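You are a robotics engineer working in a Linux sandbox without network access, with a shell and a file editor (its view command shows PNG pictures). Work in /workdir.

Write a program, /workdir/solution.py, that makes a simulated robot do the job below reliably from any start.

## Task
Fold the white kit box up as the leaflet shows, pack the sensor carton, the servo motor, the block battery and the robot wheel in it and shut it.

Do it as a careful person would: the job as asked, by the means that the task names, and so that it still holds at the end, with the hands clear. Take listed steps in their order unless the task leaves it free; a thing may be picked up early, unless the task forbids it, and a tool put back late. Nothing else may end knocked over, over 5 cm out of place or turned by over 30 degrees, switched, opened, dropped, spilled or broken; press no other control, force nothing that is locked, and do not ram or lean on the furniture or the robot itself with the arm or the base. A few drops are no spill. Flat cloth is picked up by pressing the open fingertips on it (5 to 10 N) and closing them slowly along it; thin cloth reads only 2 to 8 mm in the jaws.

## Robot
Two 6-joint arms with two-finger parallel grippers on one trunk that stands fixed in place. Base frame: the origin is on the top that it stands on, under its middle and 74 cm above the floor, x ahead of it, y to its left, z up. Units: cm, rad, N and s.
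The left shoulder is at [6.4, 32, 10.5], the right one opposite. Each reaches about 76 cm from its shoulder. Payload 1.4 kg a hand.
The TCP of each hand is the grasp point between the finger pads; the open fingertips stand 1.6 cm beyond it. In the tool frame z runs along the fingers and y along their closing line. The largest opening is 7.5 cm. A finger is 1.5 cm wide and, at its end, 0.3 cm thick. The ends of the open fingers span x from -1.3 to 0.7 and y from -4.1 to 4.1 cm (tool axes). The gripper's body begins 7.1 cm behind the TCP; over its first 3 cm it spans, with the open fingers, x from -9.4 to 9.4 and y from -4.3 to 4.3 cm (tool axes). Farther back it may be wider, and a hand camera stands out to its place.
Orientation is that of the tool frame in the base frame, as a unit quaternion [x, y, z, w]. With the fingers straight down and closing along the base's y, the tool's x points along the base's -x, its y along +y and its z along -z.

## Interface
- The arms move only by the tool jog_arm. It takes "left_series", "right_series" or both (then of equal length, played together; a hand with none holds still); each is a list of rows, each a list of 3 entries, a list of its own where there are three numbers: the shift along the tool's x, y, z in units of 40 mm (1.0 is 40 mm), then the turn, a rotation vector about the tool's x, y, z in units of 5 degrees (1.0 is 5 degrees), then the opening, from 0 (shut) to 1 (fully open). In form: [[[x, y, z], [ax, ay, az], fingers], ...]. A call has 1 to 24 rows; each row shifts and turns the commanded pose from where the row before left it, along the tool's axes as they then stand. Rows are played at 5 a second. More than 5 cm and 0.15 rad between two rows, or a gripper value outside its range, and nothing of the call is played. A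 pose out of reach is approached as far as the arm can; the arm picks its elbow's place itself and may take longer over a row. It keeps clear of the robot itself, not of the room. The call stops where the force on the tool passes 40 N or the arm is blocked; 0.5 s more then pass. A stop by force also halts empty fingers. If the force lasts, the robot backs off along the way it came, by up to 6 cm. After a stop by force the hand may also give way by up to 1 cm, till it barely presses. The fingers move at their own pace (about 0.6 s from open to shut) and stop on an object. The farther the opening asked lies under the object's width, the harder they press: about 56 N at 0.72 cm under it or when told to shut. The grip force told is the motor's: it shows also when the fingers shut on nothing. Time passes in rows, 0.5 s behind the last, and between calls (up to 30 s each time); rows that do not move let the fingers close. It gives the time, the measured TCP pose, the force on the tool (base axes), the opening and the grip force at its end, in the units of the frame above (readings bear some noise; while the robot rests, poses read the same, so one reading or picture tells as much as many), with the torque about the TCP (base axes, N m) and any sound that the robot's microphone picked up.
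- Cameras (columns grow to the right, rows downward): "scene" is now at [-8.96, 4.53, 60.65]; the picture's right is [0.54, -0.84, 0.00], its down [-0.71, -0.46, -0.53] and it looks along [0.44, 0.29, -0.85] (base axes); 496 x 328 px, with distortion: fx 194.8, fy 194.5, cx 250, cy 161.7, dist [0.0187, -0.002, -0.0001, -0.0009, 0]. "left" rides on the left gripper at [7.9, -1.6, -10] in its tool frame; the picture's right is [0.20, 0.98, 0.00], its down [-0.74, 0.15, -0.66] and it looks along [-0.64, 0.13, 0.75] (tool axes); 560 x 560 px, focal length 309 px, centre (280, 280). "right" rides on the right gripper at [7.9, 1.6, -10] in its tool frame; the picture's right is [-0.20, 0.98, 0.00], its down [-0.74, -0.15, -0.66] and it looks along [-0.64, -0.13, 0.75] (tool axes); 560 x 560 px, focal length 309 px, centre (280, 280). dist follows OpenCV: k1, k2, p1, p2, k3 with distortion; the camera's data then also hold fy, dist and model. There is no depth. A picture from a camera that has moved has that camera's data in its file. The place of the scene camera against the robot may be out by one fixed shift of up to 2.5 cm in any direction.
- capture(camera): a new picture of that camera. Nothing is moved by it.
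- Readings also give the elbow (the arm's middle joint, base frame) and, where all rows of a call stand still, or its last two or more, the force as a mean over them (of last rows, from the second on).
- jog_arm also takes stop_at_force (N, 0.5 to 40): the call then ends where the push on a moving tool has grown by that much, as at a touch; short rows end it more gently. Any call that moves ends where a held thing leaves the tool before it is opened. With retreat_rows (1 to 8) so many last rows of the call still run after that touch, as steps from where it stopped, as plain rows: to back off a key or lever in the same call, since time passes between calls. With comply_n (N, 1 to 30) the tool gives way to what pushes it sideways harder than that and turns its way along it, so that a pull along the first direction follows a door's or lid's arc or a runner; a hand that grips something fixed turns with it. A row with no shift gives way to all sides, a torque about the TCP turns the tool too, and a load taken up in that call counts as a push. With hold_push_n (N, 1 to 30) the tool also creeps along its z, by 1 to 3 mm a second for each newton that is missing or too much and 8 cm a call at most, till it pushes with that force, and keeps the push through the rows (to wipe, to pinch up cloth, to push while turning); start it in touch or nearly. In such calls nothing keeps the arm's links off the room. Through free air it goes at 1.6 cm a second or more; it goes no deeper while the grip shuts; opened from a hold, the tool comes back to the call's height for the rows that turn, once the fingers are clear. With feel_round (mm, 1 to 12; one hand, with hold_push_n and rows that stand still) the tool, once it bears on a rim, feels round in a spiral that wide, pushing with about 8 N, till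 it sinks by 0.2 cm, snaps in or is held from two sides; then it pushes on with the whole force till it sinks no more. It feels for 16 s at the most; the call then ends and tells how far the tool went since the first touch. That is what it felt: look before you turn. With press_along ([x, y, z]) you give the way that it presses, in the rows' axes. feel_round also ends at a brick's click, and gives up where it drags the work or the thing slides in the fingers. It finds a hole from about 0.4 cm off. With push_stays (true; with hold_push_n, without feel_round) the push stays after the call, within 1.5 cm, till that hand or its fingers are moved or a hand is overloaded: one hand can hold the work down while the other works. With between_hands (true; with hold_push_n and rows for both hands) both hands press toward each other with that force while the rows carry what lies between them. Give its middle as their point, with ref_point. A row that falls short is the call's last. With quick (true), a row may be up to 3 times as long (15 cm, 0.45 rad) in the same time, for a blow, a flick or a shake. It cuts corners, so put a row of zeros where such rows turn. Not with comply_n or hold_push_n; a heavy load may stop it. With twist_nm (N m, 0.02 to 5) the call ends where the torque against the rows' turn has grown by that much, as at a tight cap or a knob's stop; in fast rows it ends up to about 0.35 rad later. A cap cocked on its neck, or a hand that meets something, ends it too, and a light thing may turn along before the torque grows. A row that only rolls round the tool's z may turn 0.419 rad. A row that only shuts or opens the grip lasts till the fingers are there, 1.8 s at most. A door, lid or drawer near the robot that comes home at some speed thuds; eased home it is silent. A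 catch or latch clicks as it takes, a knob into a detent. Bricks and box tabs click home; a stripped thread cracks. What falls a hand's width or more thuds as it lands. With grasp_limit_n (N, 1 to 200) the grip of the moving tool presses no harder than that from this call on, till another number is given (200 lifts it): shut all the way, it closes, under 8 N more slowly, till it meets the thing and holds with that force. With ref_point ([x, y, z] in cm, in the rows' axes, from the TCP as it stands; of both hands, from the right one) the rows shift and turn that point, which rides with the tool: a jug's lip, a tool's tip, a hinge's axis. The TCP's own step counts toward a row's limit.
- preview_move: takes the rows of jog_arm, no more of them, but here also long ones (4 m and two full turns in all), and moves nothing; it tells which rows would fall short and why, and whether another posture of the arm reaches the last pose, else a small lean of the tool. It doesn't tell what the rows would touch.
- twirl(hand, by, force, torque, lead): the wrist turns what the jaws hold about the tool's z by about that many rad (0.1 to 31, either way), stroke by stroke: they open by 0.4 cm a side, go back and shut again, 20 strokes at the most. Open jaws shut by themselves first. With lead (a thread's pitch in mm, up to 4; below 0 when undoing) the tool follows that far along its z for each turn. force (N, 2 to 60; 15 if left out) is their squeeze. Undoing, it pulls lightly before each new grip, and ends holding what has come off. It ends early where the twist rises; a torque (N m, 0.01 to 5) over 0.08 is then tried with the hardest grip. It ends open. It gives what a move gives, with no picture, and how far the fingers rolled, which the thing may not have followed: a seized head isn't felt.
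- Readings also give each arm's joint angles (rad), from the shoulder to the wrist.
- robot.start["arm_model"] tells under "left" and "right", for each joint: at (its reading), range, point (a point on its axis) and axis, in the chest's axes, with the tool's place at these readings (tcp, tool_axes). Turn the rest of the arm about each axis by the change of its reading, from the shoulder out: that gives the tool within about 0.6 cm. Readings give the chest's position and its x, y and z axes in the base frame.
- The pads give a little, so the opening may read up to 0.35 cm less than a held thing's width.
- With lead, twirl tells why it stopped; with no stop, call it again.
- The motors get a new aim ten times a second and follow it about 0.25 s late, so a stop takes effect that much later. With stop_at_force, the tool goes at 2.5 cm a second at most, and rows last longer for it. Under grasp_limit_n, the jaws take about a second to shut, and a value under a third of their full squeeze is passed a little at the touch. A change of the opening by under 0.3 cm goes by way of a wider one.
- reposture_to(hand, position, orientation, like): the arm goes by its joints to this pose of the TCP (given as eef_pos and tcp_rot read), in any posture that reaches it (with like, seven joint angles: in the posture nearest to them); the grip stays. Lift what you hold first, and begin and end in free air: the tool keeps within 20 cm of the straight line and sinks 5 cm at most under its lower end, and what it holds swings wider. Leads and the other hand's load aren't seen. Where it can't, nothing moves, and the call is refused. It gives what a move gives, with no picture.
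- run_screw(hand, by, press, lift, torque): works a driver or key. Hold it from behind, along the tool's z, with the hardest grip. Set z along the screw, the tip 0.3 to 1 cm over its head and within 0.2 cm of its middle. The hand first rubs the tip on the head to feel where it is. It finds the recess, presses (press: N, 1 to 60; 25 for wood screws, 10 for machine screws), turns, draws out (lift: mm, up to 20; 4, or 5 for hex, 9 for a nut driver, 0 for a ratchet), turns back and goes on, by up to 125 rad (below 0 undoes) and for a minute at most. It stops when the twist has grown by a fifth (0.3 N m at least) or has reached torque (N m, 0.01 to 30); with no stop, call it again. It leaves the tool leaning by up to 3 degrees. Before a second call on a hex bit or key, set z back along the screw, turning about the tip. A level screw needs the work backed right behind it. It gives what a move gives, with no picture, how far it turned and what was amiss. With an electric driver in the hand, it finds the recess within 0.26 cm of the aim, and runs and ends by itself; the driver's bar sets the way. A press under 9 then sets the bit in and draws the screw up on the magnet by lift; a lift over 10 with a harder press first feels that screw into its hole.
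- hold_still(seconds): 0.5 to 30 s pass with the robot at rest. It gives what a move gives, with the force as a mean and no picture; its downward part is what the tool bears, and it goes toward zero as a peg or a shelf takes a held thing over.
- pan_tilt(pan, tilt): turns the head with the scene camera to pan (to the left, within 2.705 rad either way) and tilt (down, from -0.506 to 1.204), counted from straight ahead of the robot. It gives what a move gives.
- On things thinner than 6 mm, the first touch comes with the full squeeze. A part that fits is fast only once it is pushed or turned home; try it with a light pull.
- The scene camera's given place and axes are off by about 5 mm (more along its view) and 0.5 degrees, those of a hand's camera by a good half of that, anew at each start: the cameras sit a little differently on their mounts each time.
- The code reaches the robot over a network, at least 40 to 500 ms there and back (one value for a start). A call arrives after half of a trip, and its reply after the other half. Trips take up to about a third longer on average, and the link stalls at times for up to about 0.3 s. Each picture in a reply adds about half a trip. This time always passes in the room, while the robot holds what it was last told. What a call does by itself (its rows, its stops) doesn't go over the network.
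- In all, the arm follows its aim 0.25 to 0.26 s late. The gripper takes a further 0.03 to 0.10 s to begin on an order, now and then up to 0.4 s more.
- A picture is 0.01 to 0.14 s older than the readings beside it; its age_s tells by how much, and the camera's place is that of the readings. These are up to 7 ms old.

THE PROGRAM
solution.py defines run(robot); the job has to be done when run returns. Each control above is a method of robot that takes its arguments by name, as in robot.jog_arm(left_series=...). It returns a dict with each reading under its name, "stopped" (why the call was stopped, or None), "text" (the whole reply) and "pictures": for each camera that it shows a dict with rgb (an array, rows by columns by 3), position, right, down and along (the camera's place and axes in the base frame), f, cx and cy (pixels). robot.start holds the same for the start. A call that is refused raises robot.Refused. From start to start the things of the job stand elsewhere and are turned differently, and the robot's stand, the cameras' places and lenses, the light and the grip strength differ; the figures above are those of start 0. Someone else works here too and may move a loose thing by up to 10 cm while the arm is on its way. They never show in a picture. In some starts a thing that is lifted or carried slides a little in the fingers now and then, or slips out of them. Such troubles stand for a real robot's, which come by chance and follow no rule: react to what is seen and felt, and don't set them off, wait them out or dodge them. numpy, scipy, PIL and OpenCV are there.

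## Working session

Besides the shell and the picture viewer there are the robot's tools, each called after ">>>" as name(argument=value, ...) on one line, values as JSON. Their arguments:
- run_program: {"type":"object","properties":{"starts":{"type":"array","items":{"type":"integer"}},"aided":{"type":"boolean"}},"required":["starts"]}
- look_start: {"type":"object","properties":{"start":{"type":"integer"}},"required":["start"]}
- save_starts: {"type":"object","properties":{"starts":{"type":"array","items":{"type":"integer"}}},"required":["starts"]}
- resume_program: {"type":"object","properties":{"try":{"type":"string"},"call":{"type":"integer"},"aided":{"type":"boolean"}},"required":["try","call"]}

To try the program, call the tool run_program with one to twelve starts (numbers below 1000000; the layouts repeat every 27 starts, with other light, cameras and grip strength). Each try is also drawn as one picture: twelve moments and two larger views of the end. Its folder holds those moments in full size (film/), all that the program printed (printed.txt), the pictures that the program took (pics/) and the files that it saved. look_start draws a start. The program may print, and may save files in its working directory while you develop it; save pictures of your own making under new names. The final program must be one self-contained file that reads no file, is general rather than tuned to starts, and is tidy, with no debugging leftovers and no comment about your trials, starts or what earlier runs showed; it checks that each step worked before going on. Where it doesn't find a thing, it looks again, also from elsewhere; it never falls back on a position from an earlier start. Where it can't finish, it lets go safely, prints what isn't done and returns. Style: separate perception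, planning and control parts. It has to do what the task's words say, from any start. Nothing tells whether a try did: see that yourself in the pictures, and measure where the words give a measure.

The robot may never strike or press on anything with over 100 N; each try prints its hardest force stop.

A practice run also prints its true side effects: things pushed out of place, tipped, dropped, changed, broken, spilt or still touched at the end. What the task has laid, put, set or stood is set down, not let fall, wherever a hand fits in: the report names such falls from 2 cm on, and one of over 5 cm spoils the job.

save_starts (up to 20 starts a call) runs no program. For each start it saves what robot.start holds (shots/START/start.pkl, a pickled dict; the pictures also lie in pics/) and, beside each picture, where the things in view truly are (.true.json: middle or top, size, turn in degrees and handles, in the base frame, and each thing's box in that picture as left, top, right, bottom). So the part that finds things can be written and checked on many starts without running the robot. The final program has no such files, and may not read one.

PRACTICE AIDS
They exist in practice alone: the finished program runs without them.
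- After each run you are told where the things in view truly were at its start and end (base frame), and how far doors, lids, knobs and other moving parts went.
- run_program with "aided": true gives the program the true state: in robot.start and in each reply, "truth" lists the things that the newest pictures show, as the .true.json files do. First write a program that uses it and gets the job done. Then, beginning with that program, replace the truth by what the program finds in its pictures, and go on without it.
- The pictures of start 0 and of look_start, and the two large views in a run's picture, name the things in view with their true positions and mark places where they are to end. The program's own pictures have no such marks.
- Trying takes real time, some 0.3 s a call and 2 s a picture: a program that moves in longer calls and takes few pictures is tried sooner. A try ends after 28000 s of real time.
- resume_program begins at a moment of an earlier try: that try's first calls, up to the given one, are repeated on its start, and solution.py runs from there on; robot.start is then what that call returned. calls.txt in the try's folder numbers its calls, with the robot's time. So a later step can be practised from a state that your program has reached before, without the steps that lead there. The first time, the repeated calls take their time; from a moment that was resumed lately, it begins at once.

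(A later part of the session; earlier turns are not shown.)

View /workdir/verify_059.png

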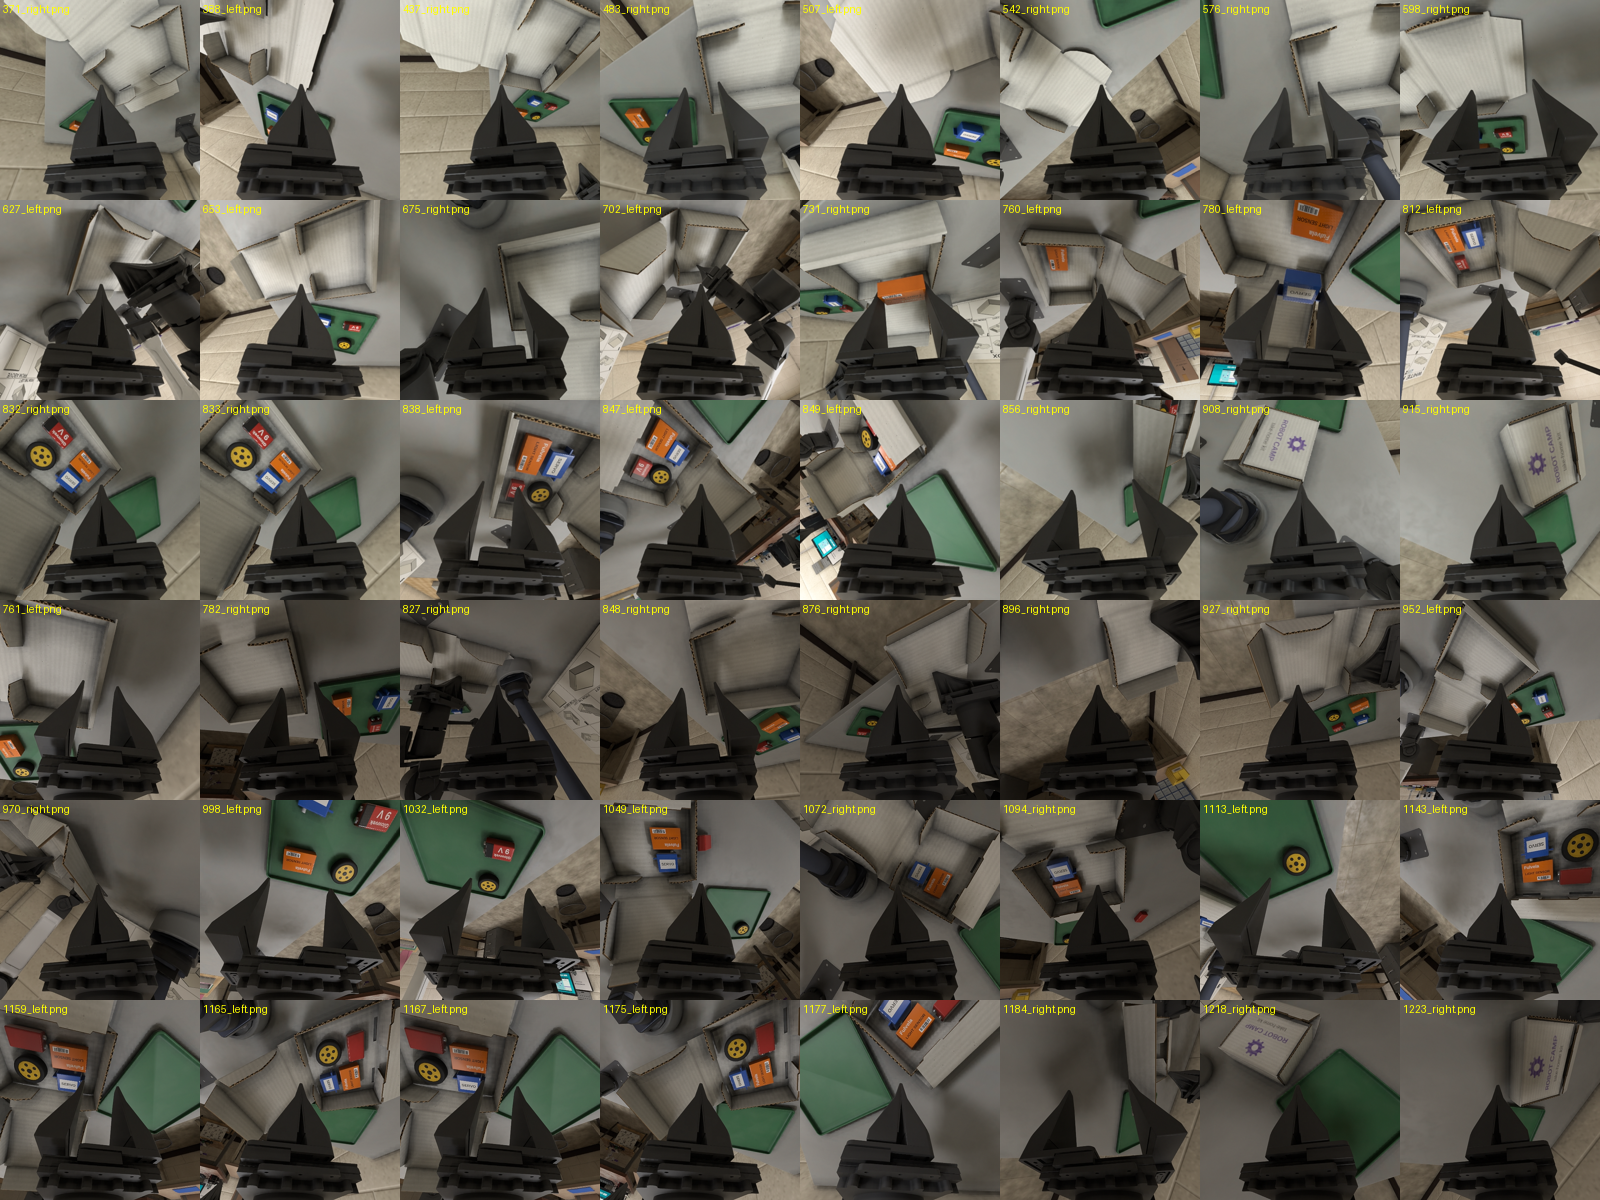

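```bash
cd /workdir && sed -n 508,558p src/e_job.py; grep -n "clicks" src/d_control.py; grep -n "def make_room" -A62 src/e_job.py; grep -n "^class Slide" -A75 src/c_shapes.py; grep -n "^class \|^def " src/c_shapes.py; grep -n "def expect" -A10 src/e_job.py src/b_track.py
```

```text
                rocked = pinch.but(axes=turn(Y, -0.2) @ pinch.axes)
                self.follow(hand, [eased] * 3 + [pinch] * 3)
                self.note('eased', hand)
                self.note('press', other)
                if force > 25 and self.arms.clicks < clicks + 2:
                    self.follow(hand, between(pinch, rocked, 1, 0.04) + [rocked.but(opening=eased.opening)] * 2 + [eased] * 2 + [pinch] * 3)
                    self.note('rocked', hand)
        self.holding = {other: press}
        self.park(other)

    def lift_lid(self, task):
        hand, (grip, lift, leave) = self.begin(task)
        self.follow(hand, grip, 15)
        self.follow(hand, lift)
        self.note('bent', hand)
        self.end(hand, leave, task.outcome)

    def option_for(self, task):
        choice = self.planner.choose(task)[1]
        if choice is None:
            raise Changed('the hands do not reach it')
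        return choice[1]

    def shut_lid(self, task):
        """One hand swings the lid down and backs it, the other tucks the flap in; then the first presses the lid home."""
        hand, (arc,) = self.begin(task)
        other, press = OTHER[hand], task.sequel(hand, self.choice[2])
        tuck, (backing, lower, *keeping, home, leave) = press.sequel(hand, ()), press.legs()
        tucking = tuck.legs(*self.option_for(tuck))
        self.follow(hand, arc)
        self.note('bent', hand)
        self.follow(hand, between(arc[-1], backing[0]) + backing)
        self.arms.wait(task.dwell)
        self.note('backing', hand)
        self.expect({name: (press.still[name], 5) for name in task.hinges})
        before = self.lag(hand, backing[-1])
        self.let_go(other)
        self.holding[hand] = backing[-1]
        self.estimate.x[36:38] += (self.estimate.heading @ (before - self.lag(hand, backing[-1])))[:2]
        self.follow(hand, lower)
        tucked = any(self.tuck_flap(other, tucking, keeping, *variation) for variation in tuck.TRIES)
        del self.holding[hand]
        if not tucked:
            self.expect(task.outcome)
            return self.end(hand, leave[-3:], {**task.undone, 'flap': (55, 12)})
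        self.follow(hand, home)
        self.note('home', hand)
        self.lean_on(hand, home[-1], 15)
        self.note('pressed', hand)
        self.end(hand, leave, task.outcome)

19:        self.robot, self.estimate, self.reading, self.clicks = robot, estimate, robot.start, 0
129:            self.clicks += str(self.reading.get('heard')).count('click')
161:        self.clicks += str(self.reading.get('heard')).count('click')
399:    def make_room(self, tasks):
400-        """Slides the box to where the first of these tasks, and as many as can be of the next ones, can be done."""
401-        if self.planner.merit(tasks[:1]) > 0:
402-            return
403-        self.check_tray(self.views_of(self.tray, (0,)))
404-        moves = Moves(self.estimate, self.room, self.shunned)
405-        goal = self.planner.goal_for(tasks[:1] if tasks[0].sequel else tasks, moves)
406-        self.note('goal %s %.1f' % (goal and moves.poses[goal] * [1, 1, 57.3], self.planner.lenience))
407-        if goal is None:
408-            return
409-        for slides in range(6):
410-            self.slide(moves.way_to(goal))
411-            moves = Moves(self.estimate, self.room, self.shunned)
412-            if moves.apart(moves.now, moves.poses[goal]) < 1.5 + slides:
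413-                return
414-
415-    # --- folding ---
416-
417-    def lift_edge(self, task):
418-        task.press, task.squeeze, task.dip = task.EFFORTS[self.lifts[task.name] % len(task.EFFORTS)]
419-        self.lifts[task.name] += 1
420-        hand, (down, touch, firm, lift, leave) = self.begin(task)
421-        self.follow(hand, down)
422-        self.follow(hand, touch, 10)
423-        self.follow(hand, firm)
424-        self.follow(hand, firm[-1:], task.squeeze)
425-        self.note('touch', hand)
426-        self.follow(hand, lift)
427-        self.note('lifted', hand)
428-        self.end(hand, leave, task.outcome)
429-
430-    def bend(self, task):
431-        """Follows a task's arc, and keeps the card bent for a while so that it springs back less."""
432-        hand, (arc, leave) = self.begin(task)
433-        self.follow(hand, arc)
434-        self.note('bent', hand)
435-        if task.dwell:
436-            self.arms.wait(task.dwell)
437-        self.end(hand, leave, task.outcome)
438-
439-    def overbend(self, task):
440-        hand, (closer, arc, leave) = self.begin(task)
441-        self.follow(hand, closer)
442-        self.lean_on(hand, self.steer(hand, arc, task.growth), task.dwell)
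443-        self.note('held', hand)
444-        self.end(hand, leave, task.outcome)
445-
446-    def square(self, task):
447-        hand, (grip, _, leave) = self.begin(task)
448-        self.follow(hand, grip * 3, 40)
449-        self.arms.wait(4)
450-        self.note('gripped', hand)
451-        self.end(hand, leave, task.outcome)
452-
453-    def roll_over(self, hand, task, closer, up, across, down):
454-        self.follow(hand, closer)
455-        if task.limp:
456-            self.steer(hand, up)
457-        self.follow(hand, (up[-1:] if task.limp else up) + across)
458-        try:
459-            self.steer(hand, down, task.growth)
460-        except Blocked:  # the inner wall may give way so suddenly that a finger strikes the table
461-            if self.sag(hand, down[-1]) < -1.5:
589:class Slide(Task):
590-    """Takes a wall between the fingers and slides the box through these poses, given in its own present frame."""
591-
592-    def __init__(self, angles, poses, walls=(*WALLS, 'front wall')):
593-        super().__init__(angles, 'box')
594-        self.poses, self.slants, self.still = poses, angles, {name: angles[name] for name in LID_PARTS if angles['back wall'] > 9}
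595-        walls = [name for name in walls if angles[name] > 60]
596-        self.options = [(abs(lean) / 40 + 1.2 * (name == 'front wall'), (name, blades, lean))
597-                        for name in walls for blades in (1, -1) for lean in (-30, -15, 0, 15, 30)]
598-
599-    def box_motion(self, path):
600-        spins = np.array([stop.axes @ path[0].axes.T for stop in path])
601-        return ([stop.place for stop in path] - spins @ path[0].place)[:, None] * [1, 1, 0], spins
602-
603-    def legs(self, name, blades, lean):
604-        along, middle = (Y, (HALF_LENGTH - 0.35) * X) if name == 'front wall' else (X, name[1] * (HALF_WIDTH + 0.1) * Y)
605-        grip = Stop(middle + 2.4 * Z - blades * along, hanging(blades * along, lean * along), 0.0)
606-        lift = -0.1 if name == 'front wall' else 0.2  # a pull on the front wall would draw its tabs
607-        way = [grip.seen_from(np.array([u, v, lift]), turn(Z, yaw)) for u, v, yaw in self.poses]
608-        opening, outward = np.interp(self.slants[name], (55, 80), (FULL_OPENING, 4)), np.interp(self.slants[name], (35, 55), (1.2, 0))
609-        ready, down = grip.but(opening=opening).shifted(outward * (unit(middle) - Z / 2)), way[-1].shifted(-max(lift, 0) * Z)
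610-        free = down.but(opening=3.5)
611-        return [[from_above(ready, 7), ready], [grip, grip], through([grip] + way, 1.5, 0.08) + [down], [free, free, from_above(free, 7)]]
612-
613-
614-class Square(Slide):
615-    """Sets a side upright by shutting the fingers on it."""
616-
617-    @staticmethod
618-    def due(angles, name, tries):
619-        return abs(angles[name] - 90) > (13 + 2 * tries if tries else 5) and angles['front wall'] < 65
620-
621-    def __init__(self, angles, name):
622-        super().__init__({**angles, name: 90}, np.zeros((1, 3)), [name])
623-        self.name, self.slants, self.outcome = name, angles, {name: (87, 4)}
624-
625-
626-class Prop(Square):
627-    """Raises a side that has sunk too low for its ears to be folded."""
628-
629-    @staticmethod
630-    def due(angles, name, tries):
631-        return angles[name] < 62 and min(angles[ear, name[1]] for ear in ('front ear', 'back ear')) < 60
632-
633-
634-class Part:
635-    """A part to pack, as last seen: the middle of its underside and its axes, length first, in the base frame."""
636-
637-    def __init__(self, name, place, yaw):
638-        self.name, self.place, self.axes = name, np.array(place, float), turn(Z, yaw)
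639-        self.size, self.slot = (np.array(values) for values in PARTS[name])
640-        self.round = self.size[0] == self.size[1]
641-
642-    def seen_at(self, place, yaw):
643-        """The same part at a new place, and by how much it has turned; a half turn makes no difference."""
644-        before = np.arctan2(self.axes[1, 0], self.axes[0, 0])
645-        turned = 0 if self.round else (yaw - before + np.pi / 2) % np.pi - np.pi / 2
646-        return Part(self.name, place, before + turned), abs(turned)
647-
648-    def leeway(self, origin, heading):
649-        """How far it lies inside the box, clear of where the wings and the flap go."""
650-        rim = self.place + 2.4 * np.array([level(a) for a in range(0, 360, 30)]) if self.round else self.corners()
651-        u, v, _ = ((rim - origin) @ heading).T
652-        return min(u.min() + 6.6, 5.2 - u.max(), 7.3 - abs(v).max())
653-
654-    def across(self, yaw):
655-        return self.size[0] if yaw % 180 else self.size[1]
656-
657-    def narrowest(self, yaw):
658-        """The least that the fingers may span on it: they can miss the servo's thin flange."""
659-        return self.across(yaw) - 1.45 * (self.name == 'servo motor' and yaw % 180 > 0)
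660-
661-    def grip(self, yaw, lean):
662-        """The stop that takes it, in its own frame, with the fingers still open."""
663-        return Stop(0.45 * Z, hanging(level(yaw), lean * level(yaw)), min(self.across(yaw) + 2.4, FULL_OPENING))
664-
12:def hanging(blades, lean=(0, 0, 0)):
17:def leans(along, across, out):
22:def flank(axes, direction, opening, finger):
37:def push_on(name, angles, rim, inward, bite, axes, force=0.0, gap=0.0, opening=0.0, finger=0):
50:def tip_on(name, angles, spot, axes, force=0.0, gap=0.0, opening=0.0, finger=0):
56:def pinch_on(name, angles, spot, axes, opening=0.0):
62:def from_above(stop, height):
72:def hold_options(name):
96:def hovers(places):
104:def way_into(hold):
110:class Task:
168:def free_to_bend(angles, name):
173:class EdgeLift(Task):
230:class Overbend(Task):
275:class EarFold(Task):
309:class FrontRoll(Task):
371:class FrontLatch(Task):
392:class LidLift(Task):
422:class LidSwing(Task):
468:def over_lid(blades, across, back):
473:class LidShut(LidSwing):
511:class Tucking(Task):
538:class LidPress(Tucking):
569:class FlapTuck(Tucking):
589:class Slide(Task):
614:class Square(Slide):
626:class Prop(Square):
634:class Part:
669:class Pack(Task):
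690:class Nudge(Task):
715:def agenda(angles, stages, first, tries):
src/e_job.py:363:    def expect(self, expected):
src/e_job.py-364-        for name, (angle, spread) in expected.items():
src/e_job.py-365-            self.estimate.expect(name, angle, spread)
src/e_job.py-366-
src/e_job.py-367-    def end(self, hand, leave, expected):
src/e_job.py-368-        self.follow(hand, leave, 200)
src/e_job.py-369-        self.undone, self.doubted = {}, []
src/e_job.py-370-        self.estimate.box_may_have_moved(0.3, 0.01)
src/e_job.py-371-        self.expect(expected)
src/e_job.py-372-        self.survey(hand, expected)
src/e_job.py-373-        self.note('left', hand)
--
src/b_track.py:350:    def expect(self, name, angle, spread):
src/b_track.py-351-        self.former[name], self.angles[name], self.angle_spread[name] = self.angles[name], angle, spread
src/b_track.py-352-
src/b_track.py-353-    @staticmethod
src/b_track.py-354-    def sensitivity(hand, q, at):
src/b_track.py-355-        points, _, _, R = arm_chain(hand, q)
src/b_track.py-356-        seat = np.block([[R, -skew(at - points[-1]) @ R], [0 * R, R]])
src/b_track.py-357-        base = np.block([[np.eye(3), -skew(at - shoulder(hand) * [1, 1, 0])], [0 * R, np.eye(3)]])
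src/b_track.py-358-        return np.hstack([jacobian(hand, q, at), seat, base])
src/b_track.py-359-
src/b_track.py-360-    def true_pose(self, hand, q):
```

```bash
cd /workdir && python3 - <<'E'
import glob, os
from PIL import Image, ImageDraw
S=260
W=Image.new('RGB',(S*6,S*5))
k=0
for d,(a,b),n in zip(sorted(glob.glob('runs/059_start*')),((660,722),(944,1050)),(12,18)):
    num=lambda p:int(os.path.basename(p).split('_')[0])
    sel=[p for p in sorted(glob.glob(d+'/pics/*.png'),key=num) if a<=num(p)<=b and 'scene' not in p]
    print([os.path.basename(p) for p in sel])
    for i,p in enumerate(sel[:n]):
        im=Image.open(p).convert('RGB').resize((S,S)); ImageDraw.Draw(im).text((3,3),os.path.basename(p),fill=(255,255,0))
        W.paste(im,(((k+i)%6)*S,((k+i)//6)*S))
    k+=n
W.save('verify_059b.png')
E
sed -n 72,108p src/c_shapes.py; sed -n 392,466p src/c_shapes.py; sed -n 374,398p src/e_job.py; grep -n "def look" -A26 src/e_job.py | head -60
```

```text
['660_right.png', '669_right.png', '675_right.png', '686_right.png', '688_right.png', '692_left.png', '702_left.png', '706_left.png', '719_left.png', '722_right.png']
['944_left.png', '952_left.png', '954_left.png', '963_left.png', '965_left.png', '970_right.png', '979_right.png', '983_left.png', '996_left.png', '998_left.png', '1007_left.png', '1014_left.png', '1024_left.png', '1032_left.png', '1044_left.png', '1046_left.png', '1048_left.png', '1049_left.png']
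def hold_options(name):
    """Where a hand can press the box down by this panel: places, tool axes, points of the tool, and costs.

    The fingertips press on a flat panel or on a corner of the latched front, the sloping backs of the fingers on the loose wall top.
    """
    if name in CORNERS:
        spots, point = [(HALF_LENGTH - 0.3, name[1] * v, WALL + CARD) for v in (5.8, 6.8)], fingertip(0, 0)
        axes = [hanging(level(yaw), lean) for lean in [a * X + b * name[1] * Y for a in (0, 12, 24) for b in (8, 16, 25, 35, 43)] for yaw in range(0, 360, 30)]
        costs = [0.4 * abs(a[0, 1]) + abs(a[0, 2]) for a in axes]
    elif name == 'wall top':
        spots = [(HALF_LENGTH - 0.55, v, WALL + 0.5) for v in (-6.2, -5, -3.5, 3.5, 5, 6.2)]
        ways = [(level(yaw + half), sway, lean - 6 * (not half)) for half in (0, 180) for yaw in (-60, -45, -25, 0, 25, 45, 60)
                for sway in (-42, -22, 0, 22, 42) for lean in (45, 34)]
        point = np.array([-0.5, 0, TIP_Z]) - np.outer([1.05 / abs(way[0]) for way, *_ in ways], [0.73, 0, 0.68])
        axes = [turn(way, np.radians(sway)) @ hanging(way, lean * way) for way, sway, lean in ways]
        costs = [abs(sway) / 70 + 1 - abs(way[0]) + (lean < 35) / 5 for way, sway, lean in ways]
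    else:
        spots, point = list(itertools.product(*HOLD_SPOTS[name], [CARD])), fingertip(0, 0)
        tilts = [0 * X] + [size * level(way) for size in (15, 30, 42) for way in range(0, 360, 30)]
        axes = [hanging(level(yaw), lean) for lean in tilts for yaw in range(0, 360, 45)]
        costs = [0.8 * (1 + a[2, 2]) for a in axes]
    return np.repeat(spots, len(axes), 0), np.tile(axes, (len(spots), 1, 1)), np.resize(point, (len(spots) * len(axes), 3)), np.tile(costs, len(spots))


def hovers(places):
    """The shifts from places where the box is held down to the stops before them, the farthest first."""
    outward = np.sign(places[..., 1:2]) * Y
    if places[..., 2].max() < 1:
        return [0 * outward + 5.7 * Z, 0 * outward + 0.7 * Z]
    return [4 * outward + 3.2 * Z, 0 * outward + 3.2 * Z, 0 * outward + Z]


def way_into(hold):
    """The stops from a hover to a hold."""
    light = hold.but(force=np.zeros(3))
    return [light.shifted(by) for by in hovers(hold.place)] + [light, hold]

class LidLift(Task):
    """Takes a standing wing between the fingers and lifts the lid by it, so far that it stays off the table.

    Where the hand turns less than the lid does, the wing pivots between the pads.
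    """

    hold_on, hold_force = ('bottom',), -22 * Z
    options = [((first - last) / 70, (s, first, last)) for s in (1, -1) for first in (-40, -25, -10, 5) for last in {first, -40, -55} if last <= first]

    @staticmethod
    def due(angles, name, tries):
        return angles['back wall'] < 11

    def __init__(self, angles, name):
        super().__init__(angles, name)
        self.near, self.outcome = np.array([-3, 0, 0]), {'back wall': (20, 8), 'lid': (1, 5)}
        self.states = [{**angles, 'back wall': wall, 'lid': lid} for wall, lid in np.linspace((angles['back wall'], angles['lid']), (48, 7), 11)]

    def legs(self, s, first, last):
        stops, bend = [], {('wing', s): np.clip(self.angles['wing', s], 90, 105)}
        for angles, lean in zip(self.states, np.radians(np.linspace(first, last, len(self.states)))):
            wing = placement(('wing', s), {**angles, **bend})[0]
            axes = frame(wing @ [-np.sin(lean), -s * np.cos(lean), 0], -s * wing[:, 2])
            lift = placement('lid', angles)[0][:, 2] * min(len(stops), 2.5)
            stops.append(pinch_on(('wing', s), {**angles, **bend}, (-18.5, 9.2 * s), axes).but(force=lift))
        ready, rest = stops[0].but(opening=3.0), stops[4].but(force=np.zeros(3))
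        free = rest.but(opening=3.0)
        return [[from_above(ready, 7), ready], stops[:1] * 2, stops, stops[-2:4:-1] + [rest, free, free, free.backed(5)]]


class LidSwing(Task):
    """A finger behind the lid brings the back wall upright and swings the lid on, till both have turned by `end`.

    It pushes upward as much as it can: a level push would bend the lid's crease before that of the back wall.
    """

    hold_on, dwell, crosswise = ('bottom',), 6, True
    options = [(abs(v) / 10 + abs(across) / 60 + abs(out - 42) / 50 + (blades % 180 > 0) / 5, (blades, v, out, across))
               for blades in range(0, 181, 45) for v in (-4, 0, 4) for out in (30, 42) for across in (-35, -18, 0, 18, 35)]

    @staticmethod
    def due(angles, name, tries):
        return angles['back wall'] < 33 and angles['lid'] < 25

    def __init__(self, angles, name, end=106):
        super().__init__(angles, name)
        self.outcome = {'back wall': (45, 10), 'lid': (3, 8)}
        self.start, self.end, self.near = angles['back wall'] + angles['lid'], end, np.array([-2, 0, 0])
        self.states = [self.swung(total) for total in np.linspace(self.start, end, 16)]
        self.still = {**angles, 'flap': 100} if self.start < 60 else {**angles, 'back wall': 0, 'lid': 0}

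    def swung(self, total):
        wall = min(total - self.angles['lid'] - min((total - self.start) / 2, 8), 90)
        return {**self.angles, 'back wall': wall, 'lid': total - wall}

    def at(self, total, option, **how):
        blades, v, out, across = option
        axes = hanging(turn(Z, np.radians(blades)) @ Y, -np.interp(total, (70, 110), (out, 30)) * X + across * Y)
        stop = push_on('lid', self.swung(total), (-23.63, v), X, np.interp(total, (20, 85), (2.2, 5)), axes, **how)
        return stop.shifted((v - stop.place[1]) * Y)

    def arc(self, start, end, option, **how):
        return [self.at(total, option, **how) for total in np.linspace(start, end, int(abs(end - start) / 4) + 2)]

    def approach(self, option):
        ready = self.at(self.start, option, gap=1.3)
        overhang = LEAVES['flap'][2] * max(np.cos(np.radians(self.start + self.angles['flap'])), 0)
        clear = ready.backed(np.interp(self.start, (50, 90), (4, 1))).shifted(-overhang * X)
        return [from_above(clear, 7), clear, ready]

    def legs(self, *option):
        clear = self.at(45, option, gap=1.5)
        return [self.approach(option), self.arc(self.start, self.end, option, force=2),
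                self.arc(self.end, 45, option)[1::2] + [clear, clear.backed(5)]]


    def slide(self, way):
        """Slides the box along a way, or along as much of it as one grip allows."""
        for count in np.unique(np.linspace(len(way), 1, 7).astype(int))[::-1]:
            task = Slide(self.angles, way[:count])
            if self.planner.choose(task)[0] > -0.3:
                break
        else:
            self.planner.lenience += 0.35
            self.shunned += [self.estimate.x[36:] + self.estimate.heading @ pose for pose in way[[0, -1]]]
        hand, (grip, carry, leave) = self.begin(task)
        self.follow(hand, grip, 40)
        self.note('gripped', hand)
        self.follow(hand, carry)
        if self.arms.width(hand) > 1.8:
            leave = [stop.but(opening=FULL_OPENING) for stop in leave[:1] + leave]
        self.follow(hand, leave, 200)
        self.estimate.x[36:] += self.estimate.heading @ task.poses[-1]
        self.planner.forgive()
        self.estimate.box_may_have_moved(0.6, 0.04)
        loose = WALLS if self.angles['front wall'] < 65 else ()
        self.expect({**{name: (self.angles[name], 10) for name in loose}, self.choice[2][0]: (88, 4)})
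        self.survey(hand, loose)
        self.note('slid', hand)

105:    def look(self, hand):
106-        """Fits the box in a new picture: True if it matches, False if not, None if too little of it is in view."""
107-        self.view, q = self.hand_view(hand), self.arms.joints(hand)
108-        seen = self.estimate.fit_box(self.view, hand, q, 0.63)
109-        if seen is False:
110-            self.estimate.doubt_everything()
111-            seen = self.estimate.fit_box(self.view, hand, q, 0.52)
112-        return seen
113-
114-    def confirm(self, hand, hinges=()):
115-        """Makes sure, just before a hand goes to the card, that the box and these hinges are as planned.
116-
117-        Where a survey has found the box in place after such a doubt, the view from here is not trusted again.
118-        """
119-        pose, angle = self.estimate.x[36:].copy(), sum(self.angles[name] for name in hinges)
120-        if self.look(hand) is False and not any(arm == hand and Moves.apart(pose, doubted) < 1 for arm, doubted in self.doubted):
121-            self.doubted.append((hand, pose))
122-            raise Changed('the box is not where it was')
123-        if Moves.apart(pose, self.estimate.x[36:]) > 2.5 or abs(sum(self.angles[name] for name in hinges) - angle) > 9:
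124-            raise Changed('the box has moved')
125-
126-    def survey(self, hand, hinges=()):
127-        """Looks at the box from where its place and these hinges show best, and from elsewhere till they are sure."""
128-        sure = {name: 7.5 if name == 'inner wall' else 4 for name in hinges if name != 'wall top'}
129-        matches, believed = 0, self.estimate.x[36:].copy()
130-        for tried in range(7):
131-            if tried == 3 and OTHER[hand] not in self.arms.carrying:
--
190:        def look_at(place, elsewhere=False):
191-            view = self.overlook(place, elsewhere) if place is not None and missing else None
192-            for name in list(missing) if view else ():
193-                if found := self.see_part(view, name):
194-                    self.parts[name] = Part(name, *found)
195-                    missing.remove(name)
196-
197-        missing = list(names)
198-        for place in places:
199-            look_at(place)
200-        if missing:
201-            self.park_both()
202-            views = self.head_views((-1.6, -0.8, 0, 0.8, 1.6))
203-            self.check_tray(views)
204-            for name in list(missing):
205-                look_at(spot_part(views, name, self.room.table_edges))
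206-        for place in places * 2:
207-            look_at(place, True)
208-        return missing
209-
210-    # --- moving ---
211-
212-    def on_box(self, stops):
213-        return [stop.seen_from(self.estimate.origin, self.estimate.heading) for stop in stops]
214-
215-    def here(self, hand):
216-        p, R = self.estimate.true_pose(hand, self.arms.goal[hand])
```

View /workdir/verify_059b.png

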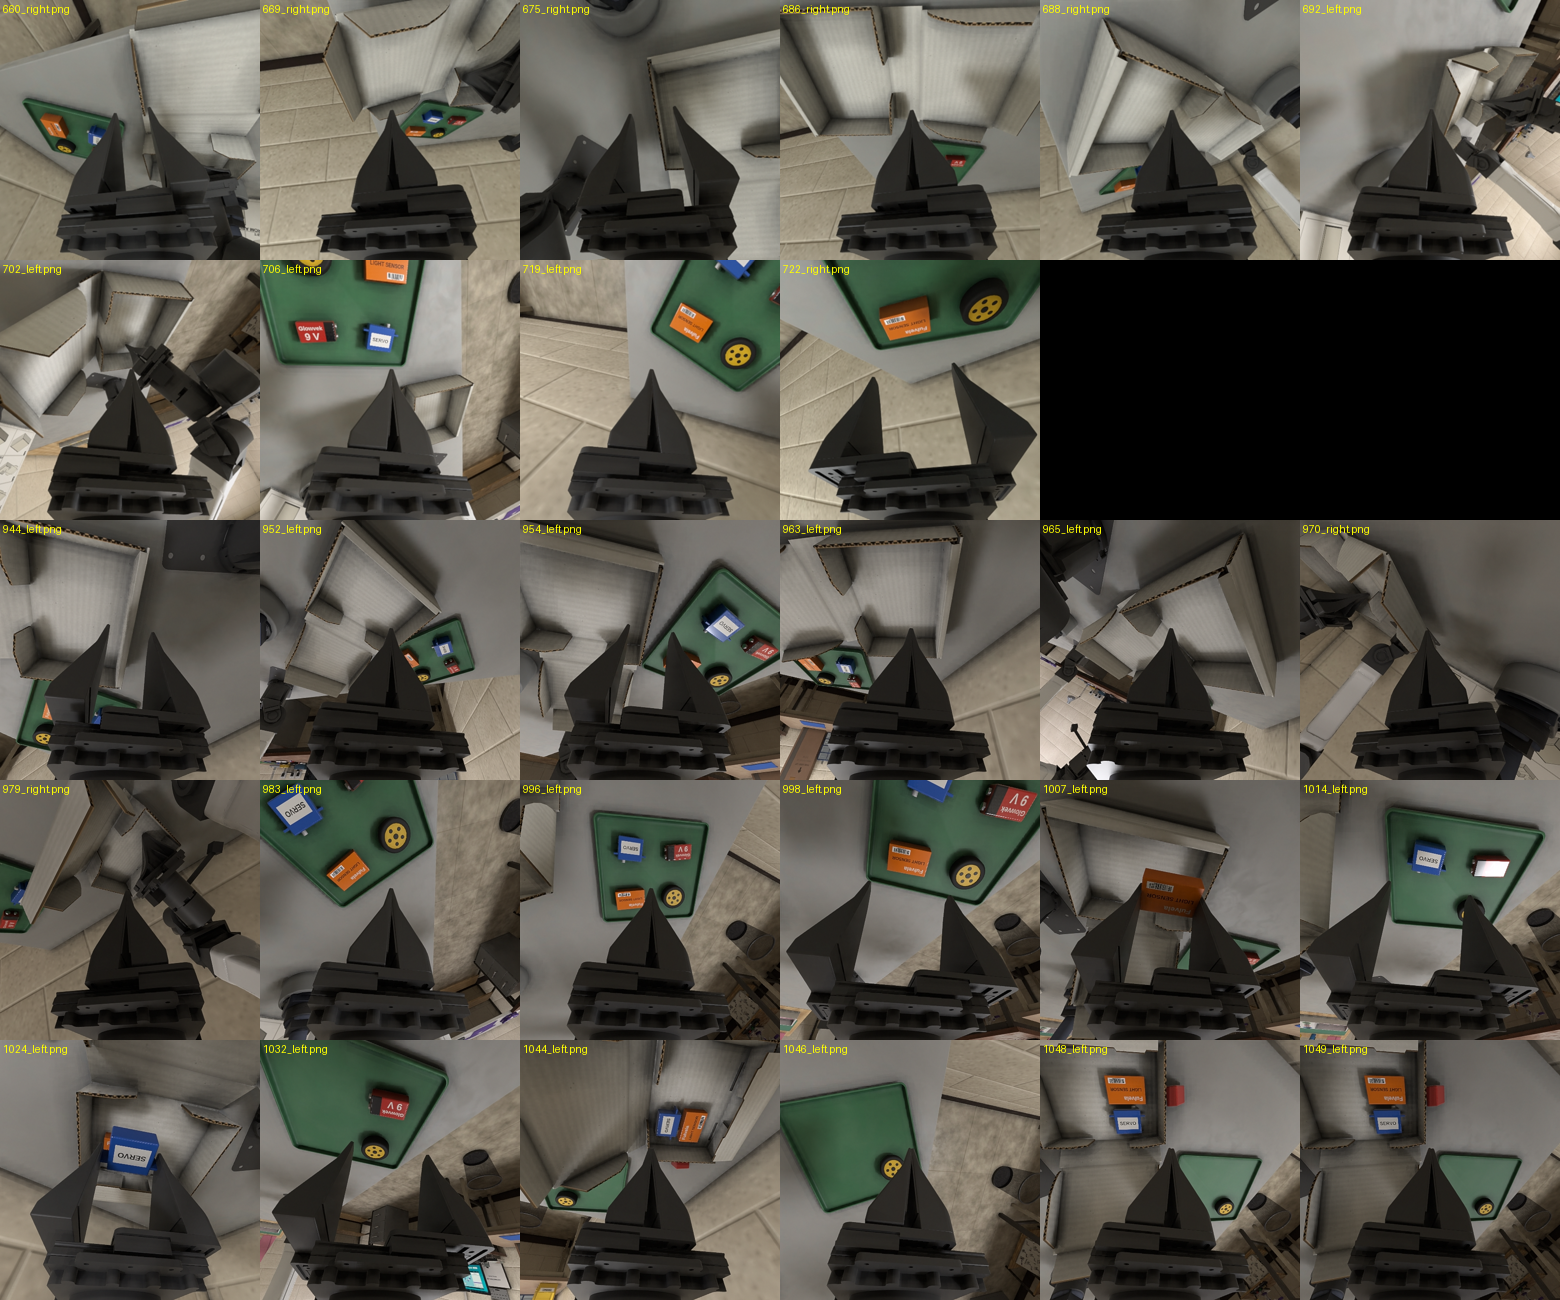

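```bash
cd /workdir && grep -n "def doubt_everything" -A12 src/b_track.py; grep -n "def fit_box" -A62 src/b_track.py; sed -n 669,690p src/c_shapes.py
```

```text
346:    def doubt_everything(self):
347-        self.box_may_have_moved(1.8, 0.1)
348-        self.angle_spread = {name: spread and max(spread, 5) for name, spread in self.angle_spread.items()}
349-
350-    def expect(self, name, angle, spread):
351-        self.former[name], self.angles[name], self.angle_spread[name] = self.angles[name], angle, spread
352-
353-    @staticmethod
354-    def sensitivity(hand, q, at):
355-        points, _, _, R = arm_chain(hand, q)
356-        seat = np.block([[R, -skew(at - points[-1]) @ R], [0 * R, R]])
357-        base = np.block([[np.eye(3), -skew(at - shoulder(hand) * [1, 1, 0])], [0 * R, np.eye(3)]])
358-        return np.hstack([jacobian(hand, q, at), seat, base])
406:    def fit_box(self, view, hand, q, least_support):
407-        """Fits the box in a corrected picture and takes in what that tells: True if it matches, None if too little of it is in view."""
408-        H, hinges, prior = self.prior(view, hand, q)
409-        fit = self.last_fit = EdgeFit(view, (view.position - self.origin) @ self.heading, self.heading.T @ view.axes, self.angles, hinges, prior).solve([self.former, SPRUNG_FRONT, SPRUNG_LID])
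410-        if fit is None or fit.weight < 25:
411-            return None
412-        if fit.support < least_support or fit.x[:6] @ np.linalg.solve(prior[:6, :6], fit.x[:6]) > 60:
413-            return False
414-        gain = self.covariance @ H.T @ np.linalg.inv(prior[:6, :6])
415-        self.x = self.x + gain @ fit.x[:6]
416-        self.covariance = self.covariance - gain @ (prior[:6, :6] - fit.covariance[:6, :6]) @ gain.T
417-        self.angles = fit.angles
418-        for name, variance in zip(hinges, np.diag(fit.covariance)[6:]):
419-            self.angle_spread[name] = max(np.sqrt(variance), 0.7)
420-        return True
421-
422-
423-def hide_robot(view, arms):
424-    """Hides the mast, the feet and these balls of the arms."""
425-    for balls in [MAST, (np.array([shoulder(hand) * [1, 1, 0.4] for hand in HANDS]), [5.5] * 2), *arms]:
426-        view.hide_balls(*balls)
427-
428-
429-def hide_own_hand(view, p, R, opening):
430-    for finger in (1, -1):
431-        for a, b in zip(FINGER_SECTIONS, FINGER_SECTIONS[1:]):
432-            corners = [(x, finger * (opening / 2 + y), z) for z, back, thick in (a, b) for x in (FINGER_FRONT, back) for y in (0, thick)]
433-            view.hide(p + np.array(corners) @ R.T)
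434-    view.hide(p + np.array(list(itertools.product((-9.4, 0.9), (-5.2, 5.2), (-6.3, -12)))) @ R.T)
435-
436-
437-# The ends of the open fingers as their outlines show them to the hand's camera, in the tool frame.
438-OUTLINED_TIPS = np.array([[0.56, -3.96, 1.55], [0.56, 3.96, 1.55]])
439-
440-
441-def fingertip_pixel(grey, near):
442-    """The end of the dark finger that points up the picture near this pixel, or None."""
443-    left, top = (near - [26, 26]).astype(int)
444-    window = cv2.resize(grey[top:top + 60, left:left + 52], None, fx=4, fy=4, interpolation=cv2.INTER_LINEAR)
445-    dark, bright = np.percentile(window, 6), np.median(window[:100])
446-    labels = cv2.connectedComponents((window < (dark + bright) / 2).astype(np.uint8))[1]
447-    rows, columns = np.nonzero(labels == np.bincount(labels[-1], minlength=2)[1:].argmax() + 1)
448-    if bright - dark < 35 or len(rows) < 1500 or not 20 < rows.min() < 190:
449-        return None
450-    end = np.sort(rows)[20]
451-    return np.array([left + (columns[(rows > end + 6) & (rows < end + 24)].mean() + 0.5) / 4, top + (end + 0.5) / 4]) - 0.5
452-
453-
454-def camera_seat_error(grey, view, p, R):
455-    """How far the hand's camera sits from its stated place, in the tool's axes, judged by the open fingers."""
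456-    tips = p + OUTLINED_TIPS @ R.T
457-    stated = view.project(tips)
458-    seen = [fingertip_pixel(grey, pixel) for pixel in stated]
459-    if any(pixel is None for pixel in seen):
460-        return None
461-    motions = [np.broadcast_to(-a, tips.shape) for a in R.T] + [np.cross(tips - view.position, view.axes[:, 2])]
462-    J = np.column_stack([(view.project(tips + 1e-3 * m) - stated).ravel() / 1e-3 for m in motions])
463-    weights = np.diag(1 / np.array([0.3, 0.3, 0.3, 0.006]) ** 2)
464-    return np.linalg.solve(J.T @ J / 0.25 + weights, J.T @ (np.array(seen) - stated).ravel() / 0.25)[:3]
class Pack(Task):
    """Sets a part down at its place in the box, with its length across the box."""

    HEIGHT, touching, least_worth, slack = 7.6, 0, -0.6, 0.6

    def __init__(self, angles, part, hand, grips):
        super().__init__(angles, part.name)
        self.part, self.hands = part, (hand,)
        turns = range(0, 360, 30) if part.round else (90, 270)
        crowding = 1.3 if part.slot[0] < 0 else 0.3  # fingers that open toward the front push what lies there
        self.options = [(cost + crowding * abs(level(yaw + by)[1]), (yaw, lean, by)) for cost, (yaw, lean), _ in grips for by in turns]
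        self.fetching = {option: balls for _, option, balls in grips}

    def legs(self, yaw, lean, by):
        grip = self.part.grip(yaw, lean)
        free = grip.seen_from(np.array([*self.part.slot, CARD]), turn(Z, np.radians(by))).but(opening=self.part.across(yaw) + 0.7)
        down = free.but(opening=self.part.narrowest(yaw) - 1.4)
        return [[from_above(down, self.HEIGHT), down.shifted(1.2 * Z)], through([down.shifted(1.2 * Z), down, down.but(force=-3 * Z)], 0.4),
                [down, free, free, free, from_above(free, self.HEIGHT)]]


class Nudge(Task):
```

```bash
cd /workdir && python3 - <<'E'
p='src/e_job.py'; s=open(p).read()
def sub(a,b):
    global s
    assert s.count(a)==1,a
    s=s.replace(a,b)
sub('''    def shut(self):
''','''    def front_holds(self):
        """Looks whether the front wall is still latched."""
        latched = {name: self.angles[name] for name in FRONT_PARTS}
        self.expect({name: (angle, 6) for name, angle in latched.items()})
        self.survey(self.choice[1], ['front wall'])
        if self.angles['front wall'] < 68:
            return False
        self.expect({name: (angle, 0) for name, angle in latched.items()})
        return True

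    def erect(self):
        """Folds the box up, and rolls the front wall anew where it has come open meanwhile."""
        self.fold_up(STAGES)
        while not self.front_holds():
            self.fold_up(STAGES)

    def inspect(self):
        if not self.front_holds():
            raise Failed('it has come open again')

    def shut(self):
''')
sub('''('fold the box up', lambda: self.fold_up(STAGES)),
                 ('pack the parts', self.pack_all), ('shut the lid', self.shut)]''','''('fold the box up', self.erect), ('pack the parts', self.pack_all),
                 ('shut the lid', self.shut), ('leave the front wall latched', self.inspect)]''')
open(p,'w').write(s)
E
python3 tools/final.py; python3 -c "import solution; print('ok')"; diff old/solution_058.py solution.py; grep -c "def erect\|def inspect\|def front_holds" solution.py; grep -n "def viewpoint" -A24 solution.py
```

```text
3163 lines; unused: ['run'] longest 176
ok
3108a3109,3128
>     def front_holds(self):
>         """Looks whether the front wall is still latched."""
>         latched = {name: self.angles[name] for name in FRONT_PARTS}
>         self.expect({name: (angle, 6) for name, angle in latched.items()})
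>         self.survey(self.choice[1], ['front wall'])
>         if self.angles['front wall'] < 68:
>             return False
>         self.expect({name: (angle, 0) for name, angle in latched.items()})
>         return True
> 
>     def erect(self):
>         """Folds the box up, and rolls the front wall anew where it has come open meanwhile."""
>         self.fold_up(STAGES)
>         while not self.front_holds():
>             self.fold_up(STAGES)
> 
>     def inspect(self):
>         if not self.front_holds():
>             raise Failed('it has come open again')
> 
3127,3128c3147,3148
<         steps = [('find the things', self.prepare), ('fold the box up', lambda: self.fold_up(STAGES)),
<                  ('pack the parts', self.pack_all), ('shut the lid', self.shut)]
---
>         steps = [('find the things', self.prepare), ('fold the box up', self.erect), ('pack the parts', self.pack_all),
>                  ('shut the lid', self.shut), ('leave the front wall latched', self.inspect)]
3
2077:    def viewpoint(self, hand, hinges, now, other, elsewhere=False):
2078-        """A posture, not far from the present one, from which the box and these hinges show well."""
2079-        placed, estimate = fold(self.estimate.angles), self.estimate
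2080-        focus = np.mean([PANELS[name].outline.mean(0) @ placed[name][0][:, :2].T + placed[name][1] for name in hinges] or [-3 * X], 0)
2081-        q, p, R = self.outlooks(hand, estimate.origin + estimate.heading @ (0.75 * focus), (22, 30), other)
2082-        effort = np.linalg.norm((q - now) * [1.5, 1.5, 1.2, 1, 1, 0.5], axis=1)
2083-        costs = {}
2084-        for i in np.argsort(effort + 9 * elsewhere * (effort < 0.7))[:320 if elsewhere else 120:4]:
2085-            view = View.planned(hand, p[i], R[i])
2086-            hide_own_hand(view, p[i], R[i], 0.0)
2087-            hide_robot(view, [other])
2088-            doubt, points = estimate.doubt_after(view, hand, q[i], hinges)
2089-            costs[i] = doubt + 300 / (points + 1) + effort[i] / 4
2090-        return q[min(costs, key=costs.get)] if costs else None
2091-
2092-    def merit(self, tasks, pose=None):
2093-        """How many of these tasks go in a row with the box where it is, or at this pose, give or take a share for how well they go.
2094-
2095-        If not even the first one goes, the merit is negative by as much as is missing.
2096-        """
2097-        estimate = copy.copy(self.estimate)
2098-        estimate.x = np.r_[estimate.x[:36], estimate.x[36:] if pose is None else pose]
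2099-        planner, worths = copy.copy(self), []
2100-        planner.estimate, planner.room = estimate, copy.copy(self.room)
2101-        planner.room.estimate = estimate
```

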